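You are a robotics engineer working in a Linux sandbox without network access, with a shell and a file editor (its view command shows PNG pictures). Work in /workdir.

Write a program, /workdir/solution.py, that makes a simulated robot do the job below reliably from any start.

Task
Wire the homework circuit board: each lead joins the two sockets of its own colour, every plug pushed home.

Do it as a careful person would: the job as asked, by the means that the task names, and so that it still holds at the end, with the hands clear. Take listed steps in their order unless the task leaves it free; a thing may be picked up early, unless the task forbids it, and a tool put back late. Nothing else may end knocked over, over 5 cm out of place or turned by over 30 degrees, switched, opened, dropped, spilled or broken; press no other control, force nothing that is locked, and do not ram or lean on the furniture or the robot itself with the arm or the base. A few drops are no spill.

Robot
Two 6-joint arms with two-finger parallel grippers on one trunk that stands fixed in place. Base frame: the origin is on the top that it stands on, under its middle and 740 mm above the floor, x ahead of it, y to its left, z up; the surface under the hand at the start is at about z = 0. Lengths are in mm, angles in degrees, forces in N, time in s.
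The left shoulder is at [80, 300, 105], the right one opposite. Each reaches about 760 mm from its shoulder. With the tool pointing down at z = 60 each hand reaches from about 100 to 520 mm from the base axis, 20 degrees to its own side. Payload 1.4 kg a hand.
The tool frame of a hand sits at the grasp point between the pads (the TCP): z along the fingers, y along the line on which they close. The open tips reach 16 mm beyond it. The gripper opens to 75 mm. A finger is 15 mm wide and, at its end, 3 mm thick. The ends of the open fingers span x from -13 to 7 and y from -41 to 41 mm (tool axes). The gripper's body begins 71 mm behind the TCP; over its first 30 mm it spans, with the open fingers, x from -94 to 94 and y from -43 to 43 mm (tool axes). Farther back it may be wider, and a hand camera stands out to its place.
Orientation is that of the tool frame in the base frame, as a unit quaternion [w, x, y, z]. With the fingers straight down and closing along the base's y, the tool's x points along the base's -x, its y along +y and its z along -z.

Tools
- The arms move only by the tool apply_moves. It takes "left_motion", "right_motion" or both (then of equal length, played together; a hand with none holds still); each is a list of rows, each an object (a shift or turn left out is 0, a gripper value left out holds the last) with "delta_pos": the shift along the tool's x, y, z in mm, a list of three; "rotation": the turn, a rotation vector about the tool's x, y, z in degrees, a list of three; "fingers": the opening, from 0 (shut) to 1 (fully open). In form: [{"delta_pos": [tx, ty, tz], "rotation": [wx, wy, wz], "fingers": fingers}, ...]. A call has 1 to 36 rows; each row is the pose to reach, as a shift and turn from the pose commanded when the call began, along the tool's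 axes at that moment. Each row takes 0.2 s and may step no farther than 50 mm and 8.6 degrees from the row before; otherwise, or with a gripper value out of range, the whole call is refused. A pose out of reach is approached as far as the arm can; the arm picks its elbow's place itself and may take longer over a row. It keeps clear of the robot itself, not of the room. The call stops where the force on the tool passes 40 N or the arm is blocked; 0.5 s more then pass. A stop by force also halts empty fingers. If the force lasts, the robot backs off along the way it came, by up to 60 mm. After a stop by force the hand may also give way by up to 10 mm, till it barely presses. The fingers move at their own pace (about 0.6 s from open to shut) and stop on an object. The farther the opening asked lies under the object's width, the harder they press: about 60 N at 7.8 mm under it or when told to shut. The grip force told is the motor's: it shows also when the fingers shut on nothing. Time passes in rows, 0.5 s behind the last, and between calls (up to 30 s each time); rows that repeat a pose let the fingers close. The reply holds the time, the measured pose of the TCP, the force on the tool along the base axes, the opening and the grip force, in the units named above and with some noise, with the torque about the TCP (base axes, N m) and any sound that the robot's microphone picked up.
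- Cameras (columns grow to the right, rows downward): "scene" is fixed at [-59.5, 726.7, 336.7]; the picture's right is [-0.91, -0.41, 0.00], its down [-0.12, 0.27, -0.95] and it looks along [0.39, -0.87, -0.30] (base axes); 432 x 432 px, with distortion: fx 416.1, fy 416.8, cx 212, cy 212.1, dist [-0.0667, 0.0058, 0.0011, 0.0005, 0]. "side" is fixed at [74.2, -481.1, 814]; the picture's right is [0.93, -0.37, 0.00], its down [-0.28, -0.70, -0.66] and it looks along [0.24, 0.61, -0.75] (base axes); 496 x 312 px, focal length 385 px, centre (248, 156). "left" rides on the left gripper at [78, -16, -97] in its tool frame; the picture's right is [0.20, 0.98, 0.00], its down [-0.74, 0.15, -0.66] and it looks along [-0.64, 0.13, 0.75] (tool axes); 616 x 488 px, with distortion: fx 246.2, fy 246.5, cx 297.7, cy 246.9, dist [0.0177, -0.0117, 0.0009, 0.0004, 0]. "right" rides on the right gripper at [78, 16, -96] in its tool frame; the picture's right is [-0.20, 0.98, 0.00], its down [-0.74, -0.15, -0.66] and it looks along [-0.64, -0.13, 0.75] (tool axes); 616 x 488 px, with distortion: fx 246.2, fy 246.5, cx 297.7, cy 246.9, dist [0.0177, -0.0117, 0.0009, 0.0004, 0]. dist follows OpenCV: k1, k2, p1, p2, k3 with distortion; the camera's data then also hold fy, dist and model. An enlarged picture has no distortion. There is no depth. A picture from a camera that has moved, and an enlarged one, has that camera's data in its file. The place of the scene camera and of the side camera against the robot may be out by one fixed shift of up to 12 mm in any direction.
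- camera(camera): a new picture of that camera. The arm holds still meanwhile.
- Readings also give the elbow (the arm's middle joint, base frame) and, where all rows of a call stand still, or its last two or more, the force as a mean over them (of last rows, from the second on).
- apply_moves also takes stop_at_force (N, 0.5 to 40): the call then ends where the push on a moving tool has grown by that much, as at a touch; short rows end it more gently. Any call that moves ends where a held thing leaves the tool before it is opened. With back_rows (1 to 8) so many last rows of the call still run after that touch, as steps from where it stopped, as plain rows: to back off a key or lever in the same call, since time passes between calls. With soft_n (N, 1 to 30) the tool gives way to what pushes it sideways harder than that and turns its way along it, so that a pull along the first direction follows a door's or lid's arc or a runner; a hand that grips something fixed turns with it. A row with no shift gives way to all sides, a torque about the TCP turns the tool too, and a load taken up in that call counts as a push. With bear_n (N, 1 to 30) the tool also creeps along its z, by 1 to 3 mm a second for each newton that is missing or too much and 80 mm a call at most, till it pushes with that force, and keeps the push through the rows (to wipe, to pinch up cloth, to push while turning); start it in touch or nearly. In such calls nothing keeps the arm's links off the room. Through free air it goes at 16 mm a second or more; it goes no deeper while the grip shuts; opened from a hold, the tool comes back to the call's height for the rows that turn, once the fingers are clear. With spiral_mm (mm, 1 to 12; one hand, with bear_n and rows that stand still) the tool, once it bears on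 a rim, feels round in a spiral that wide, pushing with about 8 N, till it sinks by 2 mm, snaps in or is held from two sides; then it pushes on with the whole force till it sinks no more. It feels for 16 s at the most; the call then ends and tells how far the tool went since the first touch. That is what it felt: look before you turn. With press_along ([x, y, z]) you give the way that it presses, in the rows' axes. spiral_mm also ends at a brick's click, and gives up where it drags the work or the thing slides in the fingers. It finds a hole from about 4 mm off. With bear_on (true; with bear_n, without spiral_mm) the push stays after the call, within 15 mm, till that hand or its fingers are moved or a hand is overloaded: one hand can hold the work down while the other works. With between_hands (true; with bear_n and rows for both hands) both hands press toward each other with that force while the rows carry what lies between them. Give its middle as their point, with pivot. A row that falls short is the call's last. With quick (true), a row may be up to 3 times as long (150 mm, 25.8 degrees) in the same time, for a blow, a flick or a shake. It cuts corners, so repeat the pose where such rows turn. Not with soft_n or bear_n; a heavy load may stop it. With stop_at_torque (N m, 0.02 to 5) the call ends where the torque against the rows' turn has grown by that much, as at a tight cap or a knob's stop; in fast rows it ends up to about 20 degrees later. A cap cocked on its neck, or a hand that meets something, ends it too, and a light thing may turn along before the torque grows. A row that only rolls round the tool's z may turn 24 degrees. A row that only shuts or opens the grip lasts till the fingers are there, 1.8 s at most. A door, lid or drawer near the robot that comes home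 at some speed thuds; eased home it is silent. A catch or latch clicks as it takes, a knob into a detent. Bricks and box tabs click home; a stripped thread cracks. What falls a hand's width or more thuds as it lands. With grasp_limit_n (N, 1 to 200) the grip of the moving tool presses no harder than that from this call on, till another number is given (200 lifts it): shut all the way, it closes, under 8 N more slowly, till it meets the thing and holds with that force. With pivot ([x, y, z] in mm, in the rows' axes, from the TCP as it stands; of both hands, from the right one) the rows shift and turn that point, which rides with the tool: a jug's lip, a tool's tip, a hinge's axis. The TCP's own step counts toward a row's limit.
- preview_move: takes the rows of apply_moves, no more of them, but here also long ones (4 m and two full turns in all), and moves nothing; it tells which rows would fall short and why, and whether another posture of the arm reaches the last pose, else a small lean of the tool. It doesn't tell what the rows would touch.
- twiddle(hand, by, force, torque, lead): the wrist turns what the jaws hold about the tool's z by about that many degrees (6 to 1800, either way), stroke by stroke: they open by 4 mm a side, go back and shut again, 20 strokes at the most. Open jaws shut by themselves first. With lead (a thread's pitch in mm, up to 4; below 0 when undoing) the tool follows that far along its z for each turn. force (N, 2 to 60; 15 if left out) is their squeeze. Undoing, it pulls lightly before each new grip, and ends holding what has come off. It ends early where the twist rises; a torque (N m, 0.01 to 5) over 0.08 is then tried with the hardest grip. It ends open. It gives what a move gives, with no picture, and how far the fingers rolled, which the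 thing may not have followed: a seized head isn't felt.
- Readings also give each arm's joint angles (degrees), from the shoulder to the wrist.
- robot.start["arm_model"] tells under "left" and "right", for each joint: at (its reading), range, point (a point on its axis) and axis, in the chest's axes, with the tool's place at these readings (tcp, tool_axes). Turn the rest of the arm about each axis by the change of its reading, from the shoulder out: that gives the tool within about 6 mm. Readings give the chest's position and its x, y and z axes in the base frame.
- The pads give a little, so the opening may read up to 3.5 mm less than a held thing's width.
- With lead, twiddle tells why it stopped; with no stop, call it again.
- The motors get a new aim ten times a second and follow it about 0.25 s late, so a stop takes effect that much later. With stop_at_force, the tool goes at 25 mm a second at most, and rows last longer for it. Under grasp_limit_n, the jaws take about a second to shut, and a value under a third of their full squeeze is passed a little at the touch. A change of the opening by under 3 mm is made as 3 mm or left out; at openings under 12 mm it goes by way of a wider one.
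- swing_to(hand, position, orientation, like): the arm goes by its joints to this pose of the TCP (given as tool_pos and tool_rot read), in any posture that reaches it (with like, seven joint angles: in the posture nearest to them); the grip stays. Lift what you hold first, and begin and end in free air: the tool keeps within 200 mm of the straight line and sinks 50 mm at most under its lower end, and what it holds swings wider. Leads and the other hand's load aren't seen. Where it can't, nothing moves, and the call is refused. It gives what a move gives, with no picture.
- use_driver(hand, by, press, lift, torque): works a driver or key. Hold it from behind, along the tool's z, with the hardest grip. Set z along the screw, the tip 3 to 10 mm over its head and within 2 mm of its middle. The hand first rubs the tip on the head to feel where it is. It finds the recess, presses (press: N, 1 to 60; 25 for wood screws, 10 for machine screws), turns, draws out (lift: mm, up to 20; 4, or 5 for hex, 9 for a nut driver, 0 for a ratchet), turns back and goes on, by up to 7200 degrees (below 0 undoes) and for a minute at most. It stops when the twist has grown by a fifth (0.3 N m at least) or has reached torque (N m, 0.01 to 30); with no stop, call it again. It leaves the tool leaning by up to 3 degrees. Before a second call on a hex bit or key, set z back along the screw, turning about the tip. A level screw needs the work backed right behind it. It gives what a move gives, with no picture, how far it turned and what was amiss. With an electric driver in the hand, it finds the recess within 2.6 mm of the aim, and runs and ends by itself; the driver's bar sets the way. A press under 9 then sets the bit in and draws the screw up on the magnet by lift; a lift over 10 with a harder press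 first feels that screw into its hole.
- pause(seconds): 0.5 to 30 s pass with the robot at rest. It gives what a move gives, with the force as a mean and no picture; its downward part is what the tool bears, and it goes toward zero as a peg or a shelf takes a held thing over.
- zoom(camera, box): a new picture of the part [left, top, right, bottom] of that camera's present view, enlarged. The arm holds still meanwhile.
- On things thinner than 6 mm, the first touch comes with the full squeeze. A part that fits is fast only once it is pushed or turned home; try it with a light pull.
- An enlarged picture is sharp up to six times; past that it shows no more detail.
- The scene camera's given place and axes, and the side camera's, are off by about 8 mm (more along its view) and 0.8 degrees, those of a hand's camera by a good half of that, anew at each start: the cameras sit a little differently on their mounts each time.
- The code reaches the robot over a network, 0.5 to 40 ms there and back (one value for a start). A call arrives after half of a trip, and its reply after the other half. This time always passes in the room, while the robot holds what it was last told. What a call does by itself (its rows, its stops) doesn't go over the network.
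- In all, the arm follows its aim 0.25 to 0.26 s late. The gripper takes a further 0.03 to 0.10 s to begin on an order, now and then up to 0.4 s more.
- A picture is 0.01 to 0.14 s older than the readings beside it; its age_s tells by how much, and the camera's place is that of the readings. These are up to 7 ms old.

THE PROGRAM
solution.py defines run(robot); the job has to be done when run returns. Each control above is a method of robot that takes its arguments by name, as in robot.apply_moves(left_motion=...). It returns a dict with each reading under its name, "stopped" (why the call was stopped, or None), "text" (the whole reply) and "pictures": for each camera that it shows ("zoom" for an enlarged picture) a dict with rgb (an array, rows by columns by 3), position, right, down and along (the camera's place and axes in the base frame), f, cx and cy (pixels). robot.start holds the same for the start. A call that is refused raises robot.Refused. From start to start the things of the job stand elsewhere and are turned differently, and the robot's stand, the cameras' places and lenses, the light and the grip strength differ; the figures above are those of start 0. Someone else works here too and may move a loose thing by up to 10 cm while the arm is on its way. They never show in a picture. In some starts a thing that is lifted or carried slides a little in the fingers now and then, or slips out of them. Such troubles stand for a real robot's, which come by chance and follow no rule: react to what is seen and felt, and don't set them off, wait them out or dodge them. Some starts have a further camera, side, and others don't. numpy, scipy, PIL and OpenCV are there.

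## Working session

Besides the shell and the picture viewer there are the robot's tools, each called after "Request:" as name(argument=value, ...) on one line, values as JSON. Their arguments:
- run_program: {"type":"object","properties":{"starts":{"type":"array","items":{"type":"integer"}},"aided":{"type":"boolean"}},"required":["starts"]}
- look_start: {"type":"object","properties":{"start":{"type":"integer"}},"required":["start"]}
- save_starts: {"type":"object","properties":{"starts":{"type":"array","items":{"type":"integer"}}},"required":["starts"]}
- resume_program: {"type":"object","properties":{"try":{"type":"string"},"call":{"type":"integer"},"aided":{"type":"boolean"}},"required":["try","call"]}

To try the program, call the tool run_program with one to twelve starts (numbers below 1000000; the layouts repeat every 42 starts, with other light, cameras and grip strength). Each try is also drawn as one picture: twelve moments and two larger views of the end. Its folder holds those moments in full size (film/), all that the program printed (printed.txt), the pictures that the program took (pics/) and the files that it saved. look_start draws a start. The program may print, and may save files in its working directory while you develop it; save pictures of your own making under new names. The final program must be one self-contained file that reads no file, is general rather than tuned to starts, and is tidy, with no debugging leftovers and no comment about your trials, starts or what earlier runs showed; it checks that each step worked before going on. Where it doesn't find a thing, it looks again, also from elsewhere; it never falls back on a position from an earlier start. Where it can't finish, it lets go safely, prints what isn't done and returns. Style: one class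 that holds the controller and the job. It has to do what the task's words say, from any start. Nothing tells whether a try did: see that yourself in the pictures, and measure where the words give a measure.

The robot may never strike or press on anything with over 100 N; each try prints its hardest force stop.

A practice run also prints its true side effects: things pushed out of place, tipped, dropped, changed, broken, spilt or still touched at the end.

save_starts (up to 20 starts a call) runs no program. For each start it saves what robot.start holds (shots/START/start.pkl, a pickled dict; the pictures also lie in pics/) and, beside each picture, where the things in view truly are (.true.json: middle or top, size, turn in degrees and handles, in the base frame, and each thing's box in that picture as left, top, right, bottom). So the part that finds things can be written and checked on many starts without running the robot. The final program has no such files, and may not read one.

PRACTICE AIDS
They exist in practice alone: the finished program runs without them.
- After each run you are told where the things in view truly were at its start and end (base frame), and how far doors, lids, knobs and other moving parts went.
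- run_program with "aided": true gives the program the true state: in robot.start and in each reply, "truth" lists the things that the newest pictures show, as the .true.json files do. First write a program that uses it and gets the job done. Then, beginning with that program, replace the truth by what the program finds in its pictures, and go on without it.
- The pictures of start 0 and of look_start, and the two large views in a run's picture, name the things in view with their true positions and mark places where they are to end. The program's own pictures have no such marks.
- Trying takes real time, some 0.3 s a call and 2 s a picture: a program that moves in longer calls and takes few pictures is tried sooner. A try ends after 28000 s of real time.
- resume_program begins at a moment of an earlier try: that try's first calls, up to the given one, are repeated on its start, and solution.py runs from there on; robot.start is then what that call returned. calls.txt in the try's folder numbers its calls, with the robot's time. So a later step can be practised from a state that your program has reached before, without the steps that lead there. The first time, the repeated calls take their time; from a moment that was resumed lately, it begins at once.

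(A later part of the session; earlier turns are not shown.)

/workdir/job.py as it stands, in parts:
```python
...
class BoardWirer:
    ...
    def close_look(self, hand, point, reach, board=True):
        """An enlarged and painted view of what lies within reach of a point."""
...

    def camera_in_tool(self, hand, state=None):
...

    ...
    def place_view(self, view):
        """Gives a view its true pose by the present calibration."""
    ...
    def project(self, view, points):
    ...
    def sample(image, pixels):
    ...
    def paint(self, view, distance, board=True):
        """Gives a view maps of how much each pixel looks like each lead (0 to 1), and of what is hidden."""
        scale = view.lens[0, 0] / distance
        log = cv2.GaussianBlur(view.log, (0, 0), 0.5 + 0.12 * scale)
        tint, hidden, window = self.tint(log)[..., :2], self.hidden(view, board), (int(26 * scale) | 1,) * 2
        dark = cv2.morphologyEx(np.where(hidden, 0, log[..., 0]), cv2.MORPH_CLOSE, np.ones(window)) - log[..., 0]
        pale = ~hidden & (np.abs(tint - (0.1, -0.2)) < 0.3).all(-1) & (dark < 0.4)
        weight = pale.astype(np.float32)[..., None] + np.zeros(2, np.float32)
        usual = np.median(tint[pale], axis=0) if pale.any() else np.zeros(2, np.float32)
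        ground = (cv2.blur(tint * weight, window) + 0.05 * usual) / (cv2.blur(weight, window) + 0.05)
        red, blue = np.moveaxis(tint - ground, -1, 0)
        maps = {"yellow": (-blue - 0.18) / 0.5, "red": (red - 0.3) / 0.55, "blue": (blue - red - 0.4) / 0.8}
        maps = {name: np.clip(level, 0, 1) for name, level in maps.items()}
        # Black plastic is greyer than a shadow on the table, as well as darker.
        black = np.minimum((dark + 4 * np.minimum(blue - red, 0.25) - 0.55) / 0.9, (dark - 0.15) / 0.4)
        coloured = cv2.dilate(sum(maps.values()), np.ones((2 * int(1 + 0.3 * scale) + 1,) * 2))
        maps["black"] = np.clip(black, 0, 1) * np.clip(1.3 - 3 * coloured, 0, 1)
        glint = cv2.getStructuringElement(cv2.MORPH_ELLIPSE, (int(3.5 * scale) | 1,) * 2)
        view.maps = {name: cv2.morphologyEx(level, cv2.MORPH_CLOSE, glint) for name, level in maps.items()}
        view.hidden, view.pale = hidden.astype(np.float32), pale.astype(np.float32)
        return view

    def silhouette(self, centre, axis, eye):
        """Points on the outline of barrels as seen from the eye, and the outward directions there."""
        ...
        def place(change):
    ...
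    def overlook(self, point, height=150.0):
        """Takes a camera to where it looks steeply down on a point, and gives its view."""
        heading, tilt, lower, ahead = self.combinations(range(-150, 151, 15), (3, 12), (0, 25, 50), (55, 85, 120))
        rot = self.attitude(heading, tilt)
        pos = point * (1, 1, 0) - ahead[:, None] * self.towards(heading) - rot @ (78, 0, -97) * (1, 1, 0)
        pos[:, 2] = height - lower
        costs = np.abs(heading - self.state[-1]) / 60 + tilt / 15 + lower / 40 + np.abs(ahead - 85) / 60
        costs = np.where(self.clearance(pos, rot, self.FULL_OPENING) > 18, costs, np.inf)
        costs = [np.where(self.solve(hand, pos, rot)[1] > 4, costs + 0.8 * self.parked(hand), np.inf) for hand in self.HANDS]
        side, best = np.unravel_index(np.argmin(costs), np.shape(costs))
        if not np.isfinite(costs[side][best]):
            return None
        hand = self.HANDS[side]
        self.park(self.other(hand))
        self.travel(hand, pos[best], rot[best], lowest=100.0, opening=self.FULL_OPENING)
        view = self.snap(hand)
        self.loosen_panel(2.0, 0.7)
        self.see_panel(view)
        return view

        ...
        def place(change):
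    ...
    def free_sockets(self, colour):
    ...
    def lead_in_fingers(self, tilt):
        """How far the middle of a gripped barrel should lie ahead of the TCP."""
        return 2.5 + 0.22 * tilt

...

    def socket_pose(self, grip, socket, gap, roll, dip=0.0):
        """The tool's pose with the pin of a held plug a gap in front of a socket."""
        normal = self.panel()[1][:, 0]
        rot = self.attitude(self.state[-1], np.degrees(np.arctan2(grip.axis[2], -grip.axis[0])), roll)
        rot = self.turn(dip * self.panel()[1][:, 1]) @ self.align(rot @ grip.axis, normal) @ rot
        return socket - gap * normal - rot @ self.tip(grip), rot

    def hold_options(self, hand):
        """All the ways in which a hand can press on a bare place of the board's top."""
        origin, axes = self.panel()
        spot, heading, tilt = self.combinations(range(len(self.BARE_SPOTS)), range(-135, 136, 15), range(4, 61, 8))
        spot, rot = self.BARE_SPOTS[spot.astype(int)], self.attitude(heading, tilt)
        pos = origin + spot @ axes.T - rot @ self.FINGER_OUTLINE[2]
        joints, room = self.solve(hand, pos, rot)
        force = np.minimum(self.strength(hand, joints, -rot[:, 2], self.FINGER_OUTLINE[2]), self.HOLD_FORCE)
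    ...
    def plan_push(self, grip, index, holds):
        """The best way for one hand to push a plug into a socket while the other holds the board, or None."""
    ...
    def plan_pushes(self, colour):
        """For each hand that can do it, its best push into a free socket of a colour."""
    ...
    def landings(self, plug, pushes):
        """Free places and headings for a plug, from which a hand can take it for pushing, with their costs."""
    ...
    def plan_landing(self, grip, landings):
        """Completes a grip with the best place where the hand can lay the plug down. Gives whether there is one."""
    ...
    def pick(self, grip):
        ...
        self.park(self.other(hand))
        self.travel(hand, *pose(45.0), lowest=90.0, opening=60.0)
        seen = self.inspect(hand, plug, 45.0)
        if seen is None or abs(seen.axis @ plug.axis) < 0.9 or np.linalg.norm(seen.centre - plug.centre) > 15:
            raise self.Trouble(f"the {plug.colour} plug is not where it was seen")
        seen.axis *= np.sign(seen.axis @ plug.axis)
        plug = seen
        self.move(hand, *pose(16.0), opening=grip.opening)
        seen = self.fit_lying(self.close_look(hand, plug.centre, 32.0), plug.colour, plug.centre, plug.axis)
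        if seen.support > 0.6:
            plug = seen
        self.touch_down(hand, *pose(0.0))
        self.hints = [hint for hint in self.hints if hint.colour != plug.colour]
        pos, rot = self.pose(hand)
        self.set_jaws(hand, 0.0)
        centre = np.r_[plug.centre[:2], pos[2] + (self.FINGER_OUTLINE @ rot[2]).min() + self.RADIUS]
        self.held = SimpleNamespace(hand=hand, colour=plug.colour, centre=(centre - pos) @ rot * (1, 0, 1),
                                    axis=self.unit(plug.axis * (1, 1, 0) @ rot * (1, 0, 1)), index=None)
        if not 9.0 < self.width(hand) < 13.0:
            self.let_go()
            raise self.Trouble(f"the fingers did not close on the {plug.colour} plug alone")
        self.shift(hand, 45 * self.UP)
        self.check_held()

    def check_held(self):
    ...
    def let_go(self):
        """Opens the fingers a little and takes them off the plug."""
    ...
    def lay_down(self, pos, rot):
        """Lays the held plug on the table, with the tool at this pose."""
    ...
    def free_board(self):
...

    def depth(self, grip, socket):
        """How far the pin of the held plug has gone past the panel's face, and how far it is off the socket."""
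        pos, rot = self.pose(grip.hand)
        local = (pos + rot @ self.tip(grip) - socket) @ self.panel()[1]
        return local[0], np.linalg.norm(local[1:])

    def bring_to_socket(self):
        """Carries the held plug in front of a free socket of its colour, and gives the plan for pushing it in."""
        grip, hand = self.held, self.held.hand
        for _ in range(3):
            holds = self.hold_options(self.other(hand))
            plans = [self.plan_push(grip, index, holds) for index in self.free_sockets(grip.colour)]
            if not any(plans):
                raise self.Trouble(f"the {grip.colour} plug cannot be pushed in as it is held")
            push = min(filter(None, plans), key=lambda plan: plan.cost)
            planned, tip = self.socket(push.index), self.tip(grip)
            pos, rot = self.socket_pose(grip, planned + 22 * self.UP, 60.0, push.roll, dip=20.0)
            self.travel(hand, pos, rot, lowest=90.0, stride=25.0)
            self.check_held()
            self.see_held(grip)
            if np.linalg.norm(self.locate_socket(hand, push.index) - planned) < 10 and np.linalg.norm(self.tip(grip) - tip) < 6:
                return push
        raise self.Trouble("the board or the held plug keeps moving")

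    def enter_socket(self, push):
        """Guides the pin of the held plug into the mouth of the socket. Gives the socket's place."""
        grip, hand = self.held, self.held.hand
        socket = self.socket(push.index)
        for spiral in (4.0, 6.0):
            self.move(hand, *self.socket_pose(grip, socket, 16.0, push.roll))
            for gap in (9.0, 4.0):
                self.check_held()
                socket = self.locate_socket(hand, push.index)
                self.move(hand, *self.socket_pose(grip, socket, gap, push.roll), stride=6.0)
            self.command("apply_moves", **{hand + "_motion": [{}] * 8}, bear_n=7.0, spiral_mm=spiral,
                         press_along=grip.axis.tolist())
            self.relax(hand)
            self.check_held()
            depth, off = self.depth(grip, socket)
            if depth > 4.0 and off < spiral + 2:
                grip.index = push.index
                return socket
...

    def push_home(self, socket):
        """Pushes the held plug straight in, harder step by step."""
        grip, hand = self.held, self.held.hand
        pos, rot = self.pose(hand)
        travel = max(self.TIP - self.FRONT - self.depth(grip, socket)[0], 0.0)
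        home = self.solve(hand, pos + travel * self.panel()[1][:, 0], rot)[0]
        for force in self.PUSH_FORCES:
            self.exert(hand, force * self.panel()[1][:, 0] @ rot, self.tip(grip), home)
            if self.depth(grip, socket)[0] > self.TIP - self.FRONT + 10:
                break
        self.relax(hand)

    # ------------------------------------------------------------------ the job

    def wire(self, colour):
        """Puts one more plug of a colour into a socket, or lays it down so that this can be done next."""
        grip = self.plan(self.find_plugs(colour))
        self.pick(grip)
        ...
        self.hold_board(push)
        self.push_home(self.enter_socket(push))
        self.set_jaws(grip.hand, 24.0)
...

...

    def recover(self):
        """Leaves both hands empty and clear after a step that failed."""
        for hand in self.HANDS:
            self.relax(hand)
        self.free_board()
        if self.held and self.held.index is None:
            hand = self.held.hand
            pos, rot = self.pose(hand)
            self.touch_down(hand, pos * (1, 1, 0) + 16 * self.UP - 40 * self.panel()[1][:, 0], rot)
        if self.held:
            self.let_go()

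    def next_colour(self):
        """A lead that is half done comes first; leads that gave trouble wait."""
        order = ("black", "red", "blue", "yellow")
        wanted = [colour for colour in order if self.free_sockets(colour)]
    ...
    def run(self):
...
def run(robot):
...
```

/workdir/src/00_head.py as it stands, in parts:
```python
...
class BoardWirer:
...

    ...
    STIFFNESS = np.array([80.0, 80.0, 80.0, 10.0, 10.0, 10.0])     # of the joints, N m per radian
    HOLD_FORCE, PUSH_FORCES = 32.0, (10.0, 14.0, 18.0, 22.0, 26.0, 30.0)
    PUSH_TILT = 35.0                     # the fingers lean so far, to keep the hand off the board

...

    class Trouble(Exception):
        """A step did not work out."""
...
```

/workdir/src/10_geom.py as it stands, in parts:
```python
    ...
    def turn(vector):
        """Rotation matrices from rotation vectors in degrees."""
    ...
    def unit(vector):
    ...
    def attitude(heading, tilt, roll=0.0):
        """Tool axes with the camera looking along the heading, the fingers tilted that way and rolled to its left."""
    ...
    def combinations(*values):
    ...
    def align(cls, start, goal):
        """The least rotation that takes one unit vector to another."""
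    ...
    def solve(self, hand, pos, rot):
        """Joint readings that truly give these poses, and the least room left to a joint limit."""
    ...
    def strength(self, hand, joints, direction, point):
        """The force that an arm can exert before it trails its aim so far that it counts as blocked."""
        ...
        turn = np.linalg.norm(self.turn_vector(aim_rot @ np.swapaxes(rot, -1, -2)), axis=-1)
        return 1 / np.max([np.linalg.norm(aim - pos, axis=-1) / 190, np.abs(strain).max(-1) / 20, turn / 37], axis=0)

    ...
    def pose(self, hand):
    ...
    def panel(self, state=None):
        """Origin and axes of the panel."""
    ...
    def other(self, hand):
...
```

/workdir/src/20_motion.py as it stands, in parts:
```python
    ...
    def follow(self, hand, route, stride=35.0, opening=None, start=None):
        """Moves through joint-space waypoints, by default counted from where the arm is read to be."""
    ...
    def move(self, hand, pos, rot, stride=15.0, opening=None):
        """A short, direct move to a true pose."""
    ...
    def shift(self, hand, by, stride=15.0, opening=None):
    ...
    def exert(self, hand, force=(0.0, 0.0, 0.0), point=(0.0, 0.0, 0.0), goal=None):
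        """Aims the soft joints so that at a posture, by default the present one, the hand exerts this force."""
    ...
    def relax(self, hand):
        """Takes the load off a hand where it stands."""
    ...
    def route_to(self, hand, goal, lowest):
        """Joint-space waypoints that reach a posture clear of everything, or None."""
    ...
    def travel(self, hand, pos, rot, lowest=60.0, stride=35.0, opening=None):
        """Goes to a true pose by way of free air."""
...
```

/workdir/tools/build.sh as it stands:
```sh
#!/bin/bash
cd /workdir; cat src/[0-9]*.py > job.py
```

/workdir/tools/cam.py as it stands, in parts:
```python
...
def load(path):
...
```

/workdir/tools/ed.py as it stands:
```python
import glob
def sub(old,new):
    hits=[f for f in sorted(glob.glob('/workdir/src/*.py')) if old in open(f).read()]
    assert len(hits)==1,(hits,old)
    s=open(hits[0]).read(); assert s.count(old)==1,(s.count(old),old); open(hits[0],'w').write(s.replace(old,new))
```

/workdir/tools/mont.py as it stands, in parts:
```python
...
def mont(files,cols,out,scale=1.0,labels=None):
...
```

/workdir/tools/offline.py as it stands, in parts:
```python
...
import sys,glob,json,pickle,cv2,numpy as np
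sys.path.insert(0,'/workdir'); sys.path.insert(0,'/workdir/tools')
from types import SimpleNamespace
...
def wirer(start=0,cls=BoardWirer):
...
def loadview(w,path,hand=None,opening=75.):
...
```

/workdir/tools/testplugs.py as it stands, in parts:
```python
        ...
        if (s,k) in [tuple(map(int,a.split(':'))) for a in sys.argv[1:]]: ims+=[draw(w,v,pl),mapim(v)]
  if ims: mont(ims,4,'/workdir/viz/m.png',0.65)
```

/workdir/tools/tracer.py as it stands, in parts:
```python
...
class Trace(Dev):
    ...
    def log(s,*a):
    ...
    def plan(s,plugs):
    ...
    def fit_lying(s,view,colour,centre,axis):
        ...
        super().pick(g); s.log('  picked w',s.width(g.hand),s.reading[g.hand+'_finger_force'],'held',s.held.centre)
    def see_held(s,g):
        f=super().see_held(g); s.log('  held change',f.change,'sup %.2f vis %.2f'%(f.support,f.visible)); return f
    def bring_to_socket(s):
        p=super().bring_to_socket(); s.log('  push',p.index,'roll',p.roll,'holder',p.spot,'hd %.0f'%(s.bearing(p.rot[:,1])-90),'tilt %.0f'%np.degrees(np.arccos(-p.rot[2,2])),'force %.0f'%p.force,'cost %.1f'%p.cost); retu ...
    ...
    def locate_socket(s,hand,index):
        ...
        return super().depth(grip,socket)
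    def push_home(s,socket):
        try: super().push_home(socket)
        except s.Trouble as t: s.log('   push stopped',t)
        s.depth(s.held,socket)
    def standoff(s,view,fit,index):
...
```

Request:
run_program(starts=[0], aided=true)

```text
start 0: the program ran to its end; ended at 309 s after 161 calls; force stops 0; side effects: none; picture: runs/014_start0/film.png
truly, at the start (base frame, mm): yellow test lead middle [212.0, 104.0, 6.0]; yellow banana plug middle [201.0, 231.0, 6.0], turned -1.0 degrees; yellow banana plug middle [242.0, 230.0, 6.0], turned -1.0 degrees; blue test lead middle [286.0, 86.0, 4.0]; blue banana plug middle [271.0, 212.0, 6.0], turned 0.0 degrees; blue banana plug middle [312.0, 212.0, 6.0], turned 0.0 degrees; red test lead middle [391.0, -26.0, 4.0]; black test lead middle [352.0, 93.0, 4.0]; black banana plug middle [346.0, 212.0, 6.0], turned -3.0 degrees; black banana plug middle [386.0, 210.0, 6.0], turned -3.0 degrees; homework circuit board middle [520.0, 115.0, 62.0], turned -82.0 degrees; yellow fish t-shirt middle [476.0, 628.0, 32.0], its own corners (two of the hem, then the upper outer ends) [[458.0, 619.0, 21.0], [479.0, 613.0, 1.0], [495.0, 688.0, 1.0], [500.0, 523.0, 8.0]], the middle of its top edge [538.0, 624.0, 1.0], 19% lying open
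truly, at the end (base frame, mm): yellow test lead middle [212.0, 104.0, 6.0]; yellow banana plug middle [201.0, 231.0, 6.0], turned -1.0 degrees; yellow banana plug middle [242.0, 230.0, 6.0], turned -1.0 degrees; blue test lead middle [286.0, 86.0, 5.0]; blue banana plug middle [271.0, 212.0, 6.0], turned 0.0 degrees; blue banana plug middle [311.0, 212.0, 6.0], turned 0.0 degrees; red test lead middle [391.0, -26.0, 4.0]; red banana plug middle [300.0, -99.0, 6.0], turned 122.0 degrees; red banana plug middle [279.0, -64.0, 6.0], turned 122.0 degrees; black test lead middle [498.0, -7.0, 28.0]; black banana plug middle [483.0, 120.0, 45.0], turned -72.0 degrees; black banana plug middle [584.0, -73.0, 6.0], turned 160.0 degrees; homework circuit board middle [547.0, 119.0, 62.0], turned -73.0 degrees
the black plug did not find its socket
no free way for the left hand to [ 108. -111.  125.]
seated [3] calls 161 real 515 s
```

```bash
cd /workdir; cat runs/014_start0/trace.txt | cut -c1-220
```

```text
[36 56s] survey left [331. 185. 149.] yellow(234,229,91|1.26) blue(264,212,93|1.10) blue(305,213,93|0.98) black(379,214,89|1.11) black(338,214,89|1.16)
[37 56s]   inspect black [338. 214.] -> [338.4 215.3   5.9] 89 score 1.18 lead 0.93 sup 0.94 true [345.8 208.    6. ] 87 tilt 90
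[38 56s]   inspect black [379. 214.] -> [378.9 214.8   5.7] 90 score 1.20 lead 0.95 sup 0.90 true [385.8 206.    6. ] 87 tilt 90
[38 56s] PLAN black [338. 215.] right flip 0.0 tilt 35.0 ahead 10.2 open 25.0 cost 0.0 land None
[42 69s]   inspect black [338. 215.] -> [336.4 217.    6. ] 89 score 1.11 lead 0.61 sup 0.97 true [345.8 208.    6. ] 87 tilt 90
[44 70s]   low look [338.6 217.4   5.9] 90 sup 0.90
[46 72s]   touch right off [-1.1  0.7  1.9] F [-1.8, -1.9, -0.2]
[48 75s]   picked w 10.5 60.0 held [-1.7 -0.  14.1]
[50 80s]   held change [ -5.4  -3.3 -13.6   0.2  -0. ] sup 0.29 vis 0.39
[51 80s]   socket moved [-0.5 -0.4 -0.5] vs filtered [-0.1  0.  -0.5]
[53 83s]   held change [-2.9 -1.2 -7.9 -0.  -0.1] sup 0.32 vis 0.77
[54 83s]   socket moved [-0.5  0.8  0.2] vs filtered [-0.   0.1  0.3]
[54 83s]   push 3 roll 15.0 holder [ 15. 123.  36.] hd -60 tilt 52 force 32 cost 3.0
[57 89s]   touch left off [1.5 0.8 4.6] F [2.2, 0.2, 0.8]
[59 93s]   holding [ 16.3 132.   25.8] F [-0.6, 0.1, 27.1] turn [2.1 1.2 0.7]
[61 95s]   socket moved [ 0.6  2.5 -0.8] vs filtered [ 0.1  0.1 -0.7]
[63 96s]   socket moved [ 2.1 -1.8 -1.4] vs filtered [ 0.1 -0.2 -1.3]
[65 115s]     reply None {'the right tool went since the first touch': [2.6, -1.5, 3.7]}
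[67 117s]     reply None {'right hand out of reach, approached as far as the arm can': "row 1 (row 1: the arm can't take that pose from this posture; short by 3.0 mm and 2.0 degrees)"}
[67 117s]     tip [  0.1   4.4 -10.1] axis [  7.3 -21.5] F [-5.2, 5.4, 9.3] T [-0.18, -0.1, -0.46] dq [-0.  -5.4 11.6 -7.9  1.2  0. ] lag 5
[70 119s]   socket moved [ 1.7  0.1 -0.1] vs filtered [ 0.1  0.  -0.2]
[72 121s]   socket moved [-0.4 -0.2 -0.4] vs filtered [-0.  -0.  -0.4]
[74 133s]     reply None {'the right tool went since the first touch': [6.7, 1.8, -0.5], 'heard': 'snap'}
[75 134s]     tip [15.6 -0.2 -3.1] axis [-0.2 -2.4] F [-21.6, -10.8, 5.8] T [0.22, -0.5, -0.31] dq [ 0.1 -2.9  7.2 -8.   0.1  1.1] lag 1
[75 134s]     tip [15.6 -0.2 -3.1] axis [-0.2 -2.4] F [-21.6, -10.8, 5.8] T [0.22, -0.5, -0.31] dq [ 0.1 -2.9  7.2 -8.   0.1  1.1] lag 1
[76 136s]     tip [20.5 -1.8 -4. ] axis [-0.3 -4.1] F [-30.0, -15.1, 2.1] T [0.34, -0.28, -0.18] dq [ -2.2  -3.8   6.4 -16.7   4.5   1.1] lag 59
[77 137s]     tip [25.3 -2.8 -3.1] axis [-0.1 -3.4] F [-23.1, -4.4, 4.2] T [-0.09, 0.22, 0.03] dq [ -2.8  -4.1   5.9 -19.6   6.5   1.9] lag 81
[78 138s]     tip [32.3 -4.  -2.7] axis [ 0.  -2.1] F [-23.1, -4.0, 5.3] T [-0.17, 0.51, 0.22] dq [ -3.4  -4.3   4.9 -21.4   8.2   3. ] lag 102
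[79 140s]     tip [28.  -2.1 -4.7] axis [ 1.7 -5.7] F [-10.8, 2.8, 4.7] T [0.0, -0.29, -0.04] dq [ -0.2  -4.3  10.2 -10.3   0.7   1.7] lag 4
[91 162s] CHECK 3 gap -0.9 fit 194 true gap -0.0 board [484.1 106.6  44. ] 12.0
[94 166s] survey left [340. 176. 148.] yellow(234,230,91|1.28) blue(264,213,93|1.11) blue(305,214,92|0.99) black(379,213,81|1.10)
[95 166s]   inspect black [379. 213.] -> [379.5 214.1   5.8] 82 score 1.20 lead 0.92 sup 0.87 true [386.2 204.1   6. ] 79 tilt 90
[95 166s] PLAN black [379. 214.] right flip 0.0 tilt 40.0 ahead 11.3 open 25.0 cost 0.3 land None
[99 178s]   inspect black [379. 214.] -> [378.8 218.    5.7] 82 score 1.03 lead 0.51 sup 0.97 true [386.2 204.1   6. ] 79 tilt 90
[101 179s]   low look [377.6 216.7   5.6] 82 sup 0.97
[103 181s]   touch right off [0.7 0.1 0.7] F [-1.2, 0.0, 1.7]
[105 183s]   picked w 10.5 59.6 held [-2.   0.  14.9]
[107 188s]   held change [ 0.4 -1.7 -0.   0.1  0.1] sup 0.16 vis 0.23
[108 188s]   socket moved [-0.5 -0.4 -0.5] vs filtered [ 0.2  0.2 -0.5]
[108 188s]   push 7 roll 15.0 holder [20. -8. 36.] hd 15 tilt 20 force 32 cost 3.3
[111 195s]   touch left off [-1.3  1.1  5.6] F [-4.1, 3.0, -1.4]
[113 198s]   holding [15.2 -4.  26.4] F [0.4, -1.0, 27.7] turn [1.  1.6 0.1]
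[115 200s]   socket moved [-0.2  1.7 -0.6] vs filtered [ 0.4  0.3 -0.6]
[117 201s]   socket moved [ 0.1  0.4 -1.1] vs filtered [ 0.5  0.3 -1.1]
[119 221s]     reply None {'the right tool went since the first touch': [3.8, 1.4, 3.7]}
[120 222s]     reply None {'right hand out of reach, approached as far as the arm can': "row 5 (row 5: the arm can't take that pose from this posture; short by 2.0 mm and 5.0 degrees)"}
[121 223s]     reply None {'right hand out of reach, approached as far as the arm can': "row 1 (row 1: the arm can't take that pose from this posture; short by 10.0 mm and 2.0 degrees)"}
[121 223s]     tip [-3.3 18.6 -3.2] axis [  5.8 -28.6] F [-10.1, 0.6, 4.3] T [-0.14, -0.21, -0.17] dq [ 0.  -0.4  0.9 -0.5  0.   0. ] lag 0
[124 227s]   socket moved [ 8.3 -0.9  0.2] vs filtered [ 0.6 -0.1  0.2]
[126 229s]   socket moved [ 0.2 -0.5  0.2] vs filtered [0.3 0.1 0.1]
[128 247s]     reply None {'the right tool went since the first touch': [4.6, 1.6, -2.8]}
[130 249s]     reply None {'right hand out of reach, approached as far as the arm can': "row 1 (row 1: the arm can't take that pose from this posture; short by 9.0 mm and 1.0 degrees)"}
[130 249s]     tip [15.5 -1.4 38.6] axis [  2.7 -21.9] F [-9.6, -1.5, 1.0] T [0.05, 0.15, 0.08] dq [-0.2 -1.8  3.7 -2.3 -0.1  0. ] lag 1
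[131 251s] TROUBLE the black plug did not find its socket
[139 267s]   touch right off [43.1  3.3 79.8] F [-0.1, 0.7, -1.7]
[144 276s] survey left [347. 177. 151.] yellow(234,229,92|1.15) blue(264,212,93|1.14) blue(305,214,93|1.01) black(491,-7,164|0.89)
[146 280s] survey left [363. -25. 100.] red(286,-58,-146|0.90) red(309,-92,-146|0.97) blue(262,213,95|0.72) blue(303,214,92|0.96)
[148 284s] survey left [198. 180. 149.] yellow(192,230,92|1.13) yellow(233,230,90|0.98) red(287,-56,-145|0.73) blue(263,213,96|0.68) blue(304,214,96|0.57) black(563,-69,-134|0.52) black(579,-66,-8|0.53)
[150 287s] survey left [227. -92. 128.] yellow(190,230,91|1.04) yellow(232,230,91|0.95) red(285,-56,-146|0.77) red(309,-90,-149|0.81) blue(262,213,87|0.52) black(79,218,-88|0.69)
[152 293s] survey left [101. 203. 152.] yellow(191,228,84|0.73) yellow(233,229,94|0.78) black(169,350,115|0.58)
[153 293s]   inspect black [169. 350.] -> None true [479.2 118.8  45. ] 18 tilt 90
[155 297s] survey left [297. 352. 149.] blue(306,214,94|1.06)
[158 302s] survey right [ 325. -241.  151.] red(285,-53,-145|1.15) red(308,-87,-144|1.07)
[161 309s] survey left [108. 109. 149.] yellow(193,230,92|0.92) red(310,-88,-153|0.84) red(287,-55,-153|0.78)
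[161 309s] TROUBLE no free way for the left hand to [ 108. -111.  125.]
```

```bash
cd /workdir; cat >> tools/offline.py <<'E'

def replay(run):
    """the views of a traced run, in order: gives (wirer, list of (record, path))"""
    start=int(run.split('start')[-1]); w=wirer(0)
    try: w=wirer(start)
    except Exception: pass
    recs=pickle.load(open(f'/workdir/runs/{run}/views.pkl','rb'))
    files=sorted((f for f in glob.glob(f'/workdir/runs/{run}/pics/*.png') if not f.split('/')[-1].startswith('000_')),key=lambda f:int(f.split('/')[-1].split('_')[0]))
    return w,{r['n']:(r,f) for r,f in zip(recs,files)}
def restore(w,rec,path):
    w.state=rec['state'].copy(); w.seated=set(rec['seated']); w.board_known=True
    v=loadview(w,path,rec['hand'],rec['opening']); v.joints=rec['joints']; w.place_view(v)
    w.joints=lambda h,rec=rec: rec['joints'] if h==rec['hand'] else rec['other']
    return v
def draw(w,v,im,c,a,col):
    P,_=w.silhouette(c,a,v.origin)
    for u in w.project(v,P): cv2.circle(im,(int(round(u[0])),int(round(u[1]))),2,col,-1)
    u=w.project(v,c+30*a); cv2.drawMarker(im,(int(u[0]),int(u[1])),col,cv2.MARKER_CROSS,12,1)
E
cat > /tmp/h.py <<'E'
import sys; sys.path.insert(0,'/workdir/tools')
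from offline import *
from mont import mont
w,V=replay('014_start0'); ims=[];ms=[]
for n in (50,53,107):
    rec,p=V[n]; v=restore(w,rec,p); P,R=v.tool; col,c,a=rec['held']
    w.paint(v,np.linalg.norm(P+R@c-v.origin),False); im=v.rgb[...,::-1].copy(); draw(w,v,im,P+R@c,R@a,(0,255,0)); ims.append(im)
    ms.append(np.uint8(np.stack([v.hidden*120,v.maps[col]*255,v.maps[col]*255],-1)))
mont(ims+ms,3,'viz/m.png',0.7)
E
python3 /tmp/h.py
```

```text
(no output)
```

View /workdir/viz/m.png

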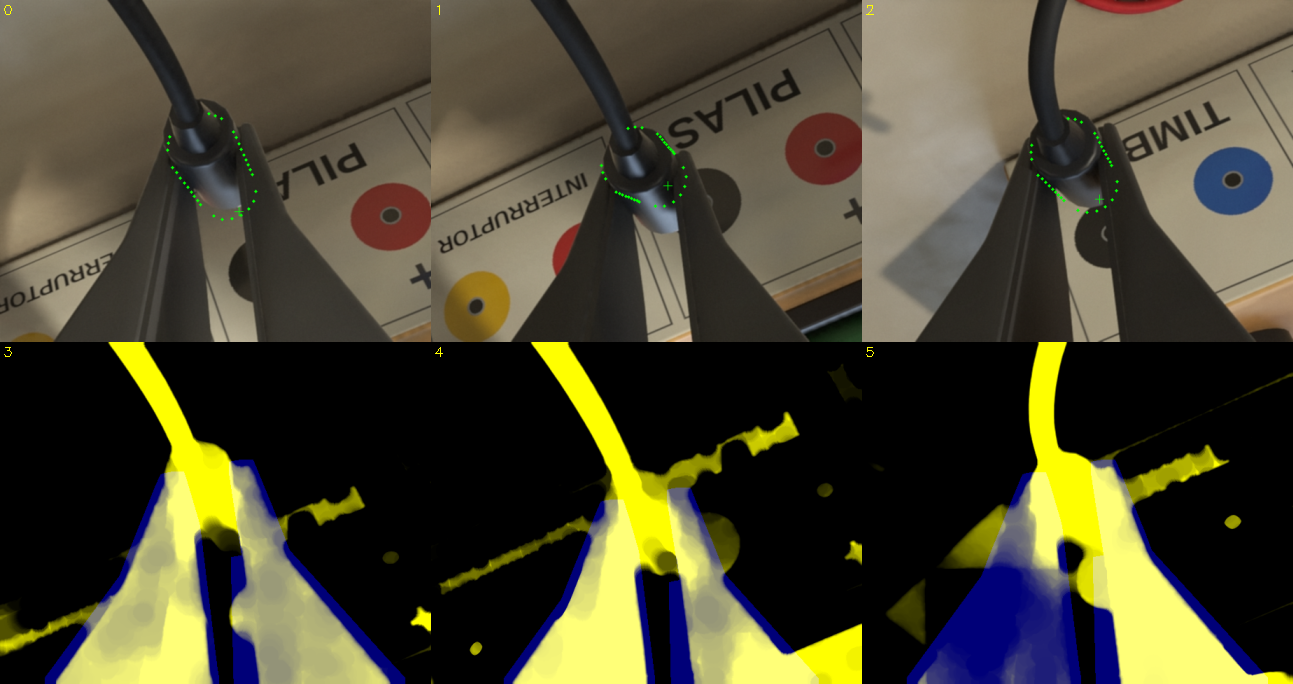

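```bash
cd /workdir; cat > /tmp/h.py <<'E'
import sys; sys.path.insert(0,'/workdir/tools')
from offline import *
from mont import mont
w,V=replay('014_start0'); ims=[]
w2,V2=replay('012_start0')
L=[(w,V[50]),(w,V[107])]+[(w2,V2[n]) for n in V2 if V2[n][0]['held'] and 'zoom' in V2[n][1] and V2[n][0]['held'][0]!='black']
seen=set()
for ww,(rec,p) in L:
    if rec['held'][0] in seen and rec['held'][0]!='black': continue
    seen.add(rec['held'][0])
    v=restore(ww,rec,p); P,R=v.tool; col,c,a=rec['held']; im=cv2.resize(v.rgb[...,::-1],None,fx=2,fy=2,interpolation=cv2.INTER_CUBIC)
    im=np.uint8(255*(im/255.)**0.7)
    up=np.cross(a,[0,1,0]); t=np.linspace(0,2*np.pi,24,endpoint=False)[:,None]
    for e in (-14,14):
        for u in w.project(v,P+(c+e*a+6*(np.cos(t)*up+np.sin(t)*np.array([0,1,0])))@R.T): cv2.circle(im,(int(2*u[0]),int(2*u[1])),2,(0,255,0),-1)
    ims.append(im[220:780,380:860]); print(p,col,c,a)
mont(ims[:4],4,'viz/m.png',0.75)
E
python3 /tmp/h.py
```

```text
/workdir/runs/014_start0/pics/062_zoom.png black [-1.7 -0.  14.1] [-0.8 -0.   0.6]
/workdir/runs/014_start0/pics/129_zoom.png black [-2.   0.  14.9] [-0.8  0.   0.6]
/workdir/runs/012_start0/pics/171_zoom.png red [-7.9 -0.  16.3] [-0.8 -0.   0.6]
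```

View /workdir/viz/m.png

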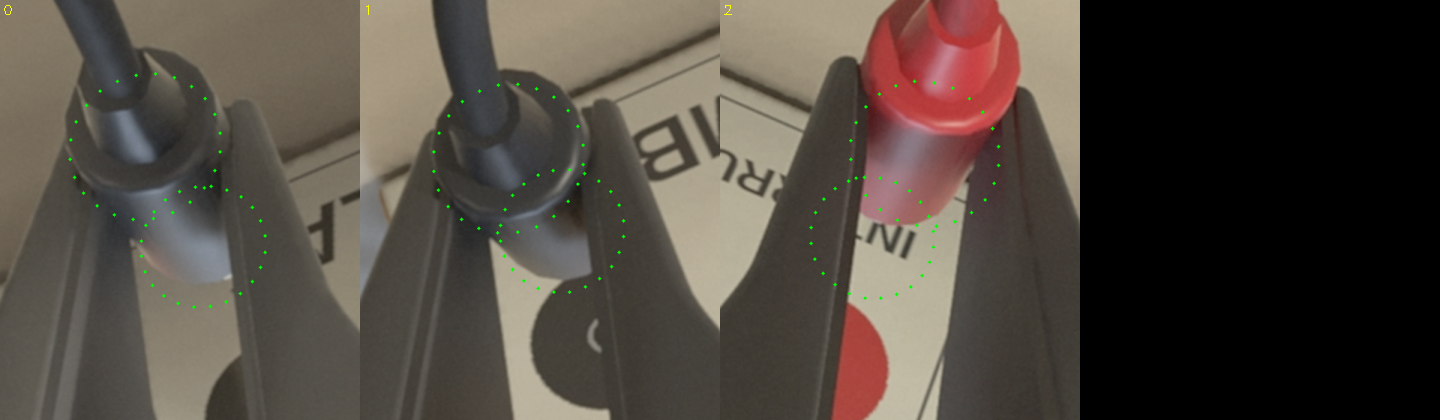

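```bash
cd /workdir; python3 - <<'E'
import sys,re; sys.path.insert(0,'tools')
from ed import sub
def replace_method(name,new):
    import glob
    for f in sorted(glob.glob('/workdir/src/*.py')):
        s=open(f).read(); m=re.search(r'^    def '+name+r'\(.*?(?=^    (?:def |@|# ---)|^def |\Z)',s,re.S|re.M)
        if m: open(f,'w').write(s[:m.start()]+new.strip('\n')+'\n\n'*(bool(new.strip()))+s[m.end():]); return
    raise KeyError(name)
open('tools/ed.py','a').write('''
import re
def method(name,new):
    for f in sorted(glob.glob('/workdir/src/*.py')):
        s=open(f).read(); m=re.search(r'^    def '+name+r'\\(.*?(?=^    (?:def |@|# ---)|^def |\\Z)',s,re.S|re.M)
        if m: open(f,'w').write(s[:m.start()]+(new.strip('\\n')+'\\n\\n' if new.strip() else '')+s[m.end():]); return
    raise KeyError(name)
''')
replace_method('see_held','''
    def rim_contrast(self, view, centres, axes, angles):
        """How sharply the picture changes across the rims of barrel ends, at angles from the side toward the camera."""
        side = self.unit(np.cross(axes, view.origin - centres))[..., None, :]
        angles = np.radians(angles)[:, None]
        outward = np.cos(angles) * np.cross(side, axes[..., None, :]) + np.sin(angles) * side
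        inner, outer = (self.sample(view.smooth, self.project(view, centres[..., None, :] + radius * outward))
                        for radius in (self.RADIUS - 0.45, self.RADIUS + 0.25))
        step = np.linalg.norm(inner - outer, axis=-1)
        return (step / (step + 0.25)).mean(-1)

    def see_held(self, grip):
        """Measures how the plug lies between the fingers. Gives how far its pin was off the expected place."""
        pos, rot = self.pose(grip.hand)
        view = self.close_look(grip.hand, pos + rot @ grip.centre, 26.0, board=False)
        pos, rot = view.tool
        axis, side, tip = rot @ grip.axis, rot[:, 1], self.tip(grip)
        rear = expected = pos + rot @ grip.centre + self.REAR * axis
        sight = self.unit(rear - view.origin)
        ways = np.array([self.unit(np.cross(sight, side)), side, sight])
        for steps in ((np.arange(-9, 9, 0.3), np.arange(-1.8, 1.9, 0.3), range(-6, 7, 3)),
                      (np.arange(-0.4, 0.41, 0.1), np.arange(-0.4, 0.41, 0.1), range(-3, 4))):
            trials = rear + np.stack(self.combinations(*steps), -1) @ ways
            doubt = 0.012 * np.linalg.norm((trials - expected) @ ways.T / (2.5, 1, 2.5), axis=1)
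            rear = trials[(self.rim_contrast(view, trials, axis, np.arange(-150, 151, 10)) - doubt).argmax()]
        if grip.measured and abs((rear - expected) @ ways[0]) < 0.5:
            return 0.0
        pitches = np.arange(-30, 30.1, 0.25)
        axes = self.turn(np.outer(pitches, side)) @ axis
        contrast = self.rim_contrast(view, rear + (self.FRONT - self.REAR) * axes, axes, np.arange(-30, 31, 5))
        axis = axes[(contrast - 0.012 * np.abs(pitches)).argmax()]
        grip.centre, grip.axis, grip.measured = (rear - self.REAR * axis - pos) @ rot, axis @ rot, True
        return np.linalg.norm(self.tip(grip) - tip)
''')
sub('''        view.hidden, view.pale = hidden''','''        view.smooth = log
        view.hidden, view.pale = hidden''')
replace_method('socket_pose','''
    def socket_pose(self, grip, socket, gap, roll, dip=0.0):
        """The tool's pose with the pin of a held plug a gap in front of a socket.

        The pin comes in along the camera's line of sight, so that errors in distance do not make it miss.
        """
        normal, tip = self.panel()[1][:, 0], self.tip(grip)
        rot = self.attitude(self.state[-1], np.degrees(np.arctan2(grip.axis[2], -grip.axis[0])), roll)
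        rot = self.align(rot @ grip.axis, normal) @ rot
        sight = rot @ (tip - self.camera_in_tool(grip.hand)[0])
        point = socket - gap * normal - np.clip(gap, -2, 8) * (sight / (sight @ normal) - normal)
        rot = self.turn(dip * self.panel()[1][:, 1]) @ rot
        return point - rot @ tip, rot
''')
sub('''np.abs(strain).max(-1) / 20, turn / 37]''','''np.abs(strain).max(-1) / 28, turn / 45]''')
sub('''        centre = np.r_[plug.centre[:2], pos[2] + (self.FINGER_OUTLINE @ rot[2]).min() + self.RADIUS]
        self.held = SimpleNamespace(hand=hand, colour=plug.colour, centre=(centre - pos) @ rot * (1, 0, 1),
                                    axis=self.unit(plug.axis * (1, 1, 0) @ rot * (1, 0, 1)), index=None)
''','''        sight = plug.centre - view.origin
        centre = view.origin + sight * (pos[2] + (self.FINGER_OUTLINE @ rot[2]).min() + self.RADIUS - view.origin[2]) / sight[2]
        self.held = SimpleNamespace(hand=hand, colour=plug.colour, centre=(centre - pos) @ rot * (1, 0, 1), plan=grip,
                                    axis=self.unit(plug.axis * (1, 1, 0) @ rot * (1, 0, 1)), measured=False, index=None)
''')
sub('''        seen = self.fit_lying(self.close_look(hand, plug.centre, 32.0), plug.colour, plug.centre, plug.axis)
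''','''        view = self.close_look(hand, plug.centre, 32.0)
        seen = self.fit_lying(view, plug.colour, plug.centre, plug.axis)
''')
sub('return 2.5 + 0.22 * tilt','return 2.5 + 0.25 * tilt')
replace_method('bring_to_socket','''
    def bring_to_socket(self):
        """Carries the held plug in front of a free socket of its colour, and gives the plan for pushing it in."""
        grip, hand = self.held, self.held.hand
        for _ in range(3):
            holds = self.hold_options(self.other(hand))
            plans = [self.plan_push(grip, index, holds) for index in self.free_sockets(grip.colour)]
            if not any(plans):
                raise self.Trouble(f"the {grip.colour} plug cannot be pushed in as it is held")
            push = min(filter(None, plans), key=lambda plan: plan.cost)
            planned = self.socket(push.index)
            stands = [self.socket_pose(grip, planned + rise * self.UP, gap, push.roll, dip)
                      for gap, rise, dip in ((70, 8, 30), (55, 5, 30), (45, 0, 35), (45, 15, 20), (30, 15, 0))]
            stand = next((stand for stand in stands if self.solve(hand, *stand)[1] > 3), stands[-1])
            self.travel(hand, *stand, lowest=90.0, stride=25.0)
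            self.check_held()
            slid = self.see_held(grip)
            if np.linalg.norm(self.locate_socket(hand, push.index) - planned) < 10 and slid < 7:
                return push
        raise self.Trouble("the board or the held plug keeps moving")
''')
replace_method('enter_socket','''
    def peck(self, push, socket):
        """Sets the pin of the held plug lightly against this place on the panel. Gives how deep it went."""
        grip, hand = self.held, self.held.hand
        for gap in (5.0, 3.0):
            self.move(hand, *self.socket_pose(grip, socket, gap, push.roll), stride=4.0)
        route = [self.solve(hand, *self.socket_pose(grip, socket, gap, push.roll))[0] for gap in (-2.0, -10.0)]
        self.follow(hand, route, stride=3.0)
        self.depth(grip, socket)
        self.exert(hand, 4.0 * grip.axis, self.tip(grip), route[-1])
        return self.depth(grip, socket)

    def plug_in(self, push):
        """Guides the pin of the held plug into its socket, feeling round if need be, and pushes it home."""
        grip, hand = self.held, self.held.hand
        socket = self.socket(push.index)
        self.move(hand, *self.socket_pose(grip, socket, 18.0, push.roll))
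        for across, rise in ((0, 0), (0, 0), (0, 2), (0, -2), (2, 0), (-2, 0), (0, 4), (0, -4)):
            self.check_held()
            self.see_held(grip)
            self.move(hand, *self.socket_pose(grip, socket, 10.0, push.roll), stride=6.0)
            socket = self.locate_socket(hand, push.index)
            if self.peck(push, socket + self.panel()[1] @ (0, across, rise)) > 4.0:
                grip.index = push.index
                if self.push_home(socket):
                    return
                grip.index = None
            self.relax(hand)
            self.shift(hand, -(max(self.depth(grip, socket), 0) + 13) * self.panel()[1][:, 0], stride=5.0)
        raise self.Trouble(f"the {grip.colour} plug did not go into its socket")
''')
replace_method('push_home','''
    def push_home(self, socket):
        """Pushes the held plug straight in, harder step by step. Gives whether it snapped in or is deep enough."""
        grip, hand, normal = self.held, self.held.hand, self.panel()[1][:, 0]
        pos, rot = self.pose(hand)
        full = self.TIP - self.FRONT
        home = self.solve(hand, pos + max(full - self.depth(grip, socket), 0.0) * normal, rot)[0]
        most = self.strength(hand, home, normal @ rot, self.tip(grip))
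        for force in self.PUSH_FORCES:
            self.exert(hand, min(force, most) * normal @ rot, self.tip(grip), home)
            snapped = "snap" in str(self.reading.get("heard"))
            if self.depth(grip, socket) > full + 14 or snapped or force > most:
                break
        self.relax(hand)
        return snapped or self.depth(grip, self.locate_socket(hand, grip.index)) > full - 3
''')
replace_method('depth','''
    def depth(self, grip, socket):
        """How far the pin of the held plug has gone past the panel's face."""
        pos, rot = self.pose(grip.hand)
        return (pos + rot @ self.tip(grip) - socket) @ self.panel()[1][:, 0]
''')
sub('self.push_home(self.enter_socket(push))','self.plug_in(push)')
replace_method('recover','''
    def recover(self):
        """Leaves both hands empty and clear after a step that failed."""
        for hand in self.HANDS:
            self.relax(hand)
        self.free_board()
        if self.held and self.held.index is None:
            grip = self.held.plan
            pos, rot = self.pose(grip.hand)
            grip.plug.centre, grip.plug.axis = pos + rot @ self.held.centre, rot @ self.held.axis
            if self.plan_landing(grip, self.landings(grip.plug, self.plan_pushes(grip.plug.colour))):
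                self.lay_down(*grip.landing)
        if self.held:
            self.let_go()
''')
sub('''        self.travel(hand, pos[best], rot[best], lowest=100.0, opening=self.FULL_OPENING)
        view''','''        route = self.route_to(hand, self.solve(hand, pos[best], rot[best])[0], 100.0)
        if route is None:
            return None
        self.follow(hand, route, opening=self.FULL_OPENING)
        view''')
sub('(10.0, 14.0, 18.0, 22.0, 26.0, 30.0)','(8.0, 11.0, 14.0, 17.0, 20.0, 23.0, 26.0, 30.0)')
s=open('/workdir/tools/tracer.py').read()
s=s.replace("""        f=super().see_held(g); s.log('  held change',f.change,'sup %.2f vis %.2f'%(f.support,f.visible)); return f""",
"""        c,a=g.centre.copy(),g.axis.copy(); f=super().see_held(g); up=np.cross([0,1,0],a)*-1
        s.log('  held change along %.1f up %.1f side %.1f pitch %.1f tip %.1f'%((g.centre-c)@a,(g.centre-c)@up,g.centre[1]-c[1],np.degrees(g.axis@up),f)); return f""")
s=s.replace("""        try: super().push_home(socket)
        except s.Trouble as t: s.log('   push stopped',t)
        s.depth(s.held,socket)""","""        ok=super().push_home(socket); s.depth(s.held,socket); s.log('   pushed',ok); return ok""")
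open('/workdir/tools/tracer.py','w').write(s)
E
tools/build.sh; cat > /tmp/h.py <<'E'
import sys; sys.path.insert(0,'/workdir/tools')
from offline import *
from mont import mont
ims=[]
for run in sys.argv[1:]:
  w,V=replay(run); last=None
  for n,(rec,p) in V.items():
    if not(rec['held'] and 'zoom' in p): continue
    v=restore(w,rec,p); P,R=v.tool; col,c,a=rec['held']; w.paint(v,np.linalg.norm(P+R@c-v.origin),False)
    w.pose=lambda h:v.tool; w.close_look=lambda *a,**k:v
    g=SimpleNamespace(hand=rec['hand'],colour=col,centre=c.copy(),axis=a.copy(),measured=False); w.see_held(g); c,a=g.centre,g.axis
    im=np.uint8(255*(v.rgb[...,::-1]/255.)**0.7).copy(); up=np.cross(a,[0,1,0]); t=np.linspace(0,2*np.pi,24,endpoint=False)[:,None]
    for e in (-14,14):
        for u in w.project(v,P+(c+e*a+6*(np.cos(t)*up+np.sin(t)*np.array([0,1,0])))@R.T): cv2.circle(im,(int(round(u[0])),int(round(u[1]))),1,(0,255,0),-1)
    ims.append(im[100:380,190:430]); cv2.putText(ims[-1],f'{run[:3]} {n}',(3,275),0,.5,(0,255,255),1)
mont(ims[:18],6,'viz/m.png',1.0)
E
python3 /tmp/h.py 014_start0 012_start0
```

```text
(no output)
```

View /workdir/viz/m.png

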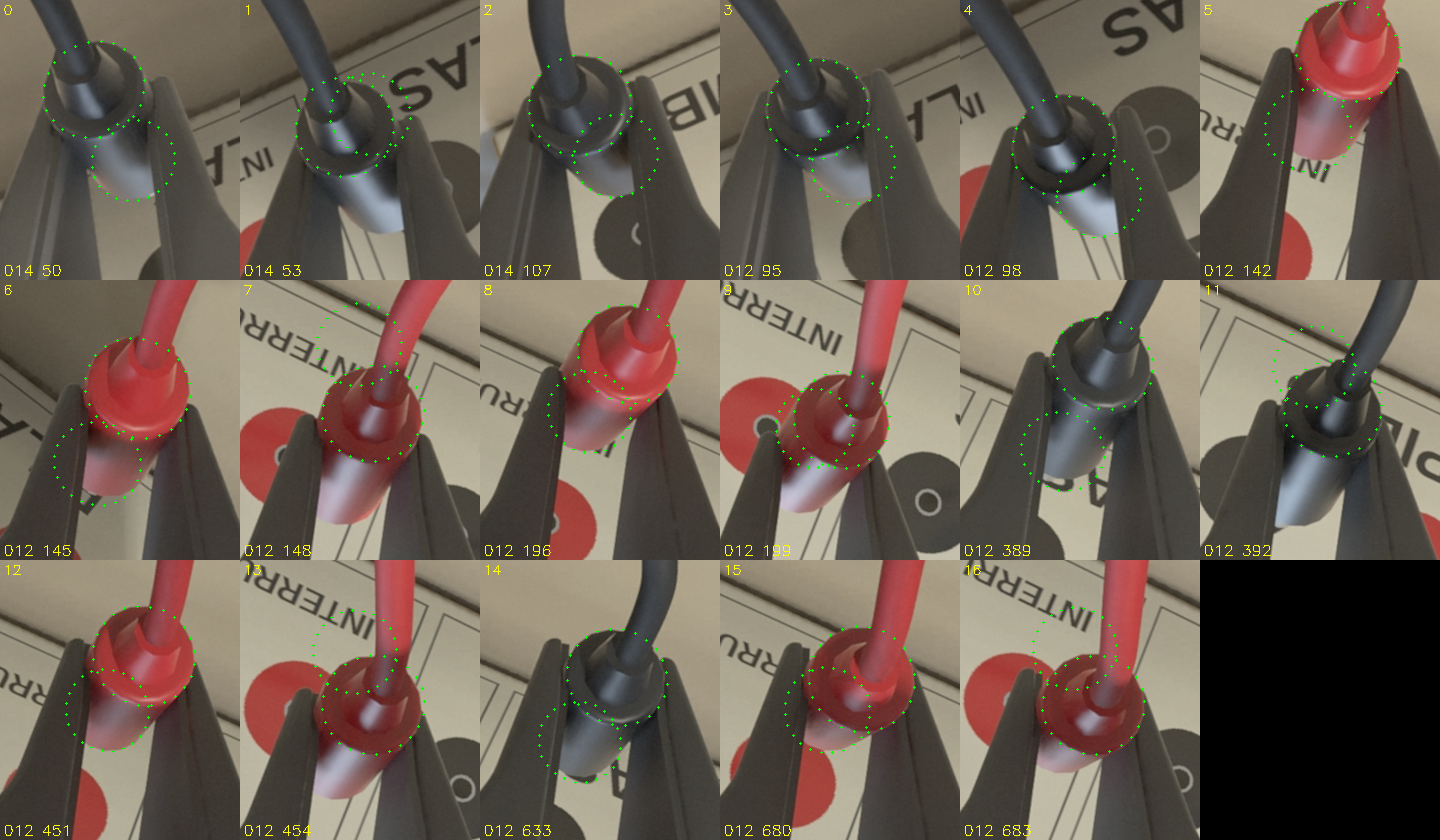

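```bash
cd /workdir; python3 - <<'E'
import sys; sys.path.insert(0,'tools')
from ed import *
sub('''        pitches = np.arange(-30, 30.1, 0.25)
        axes = self.turn(np.outer(pitches, side)) @ axis
        contrast = self.rim_contrast(view, rear + (self.FRONT - self.REAR) * axes, axes, np.arange(-30, 31, 5))
        axis = axes[(contrast - 0.012 * np.abs(pitches)).argmax()]
''','''        # The front end is the first clear edge along the barrel's back.
        axes = self.turn(np.outer(np.arange(-7, -48, -0.25), side)) @ self.unit(sight - side * (sight @ side))
        contrast = self.rim_contrast(view, rear + (self.FRONT - self.REAR) * axes, axes, np.arange(-30, 31, 5))
        passed = np.r_[np.zeros(10), np.maximum.accumulate(contrast)[:-10]]
        axis = axes[(contrast - 0.7 * np.maximum(passed, 0.2) - 0.6 * np.linalg.norm(axes - axis, axis=1)).argmax()]
''')
E
tools/build.sh; python3 /tmp/h.py 014_start0 012_start0
```

```text
(no output)
```

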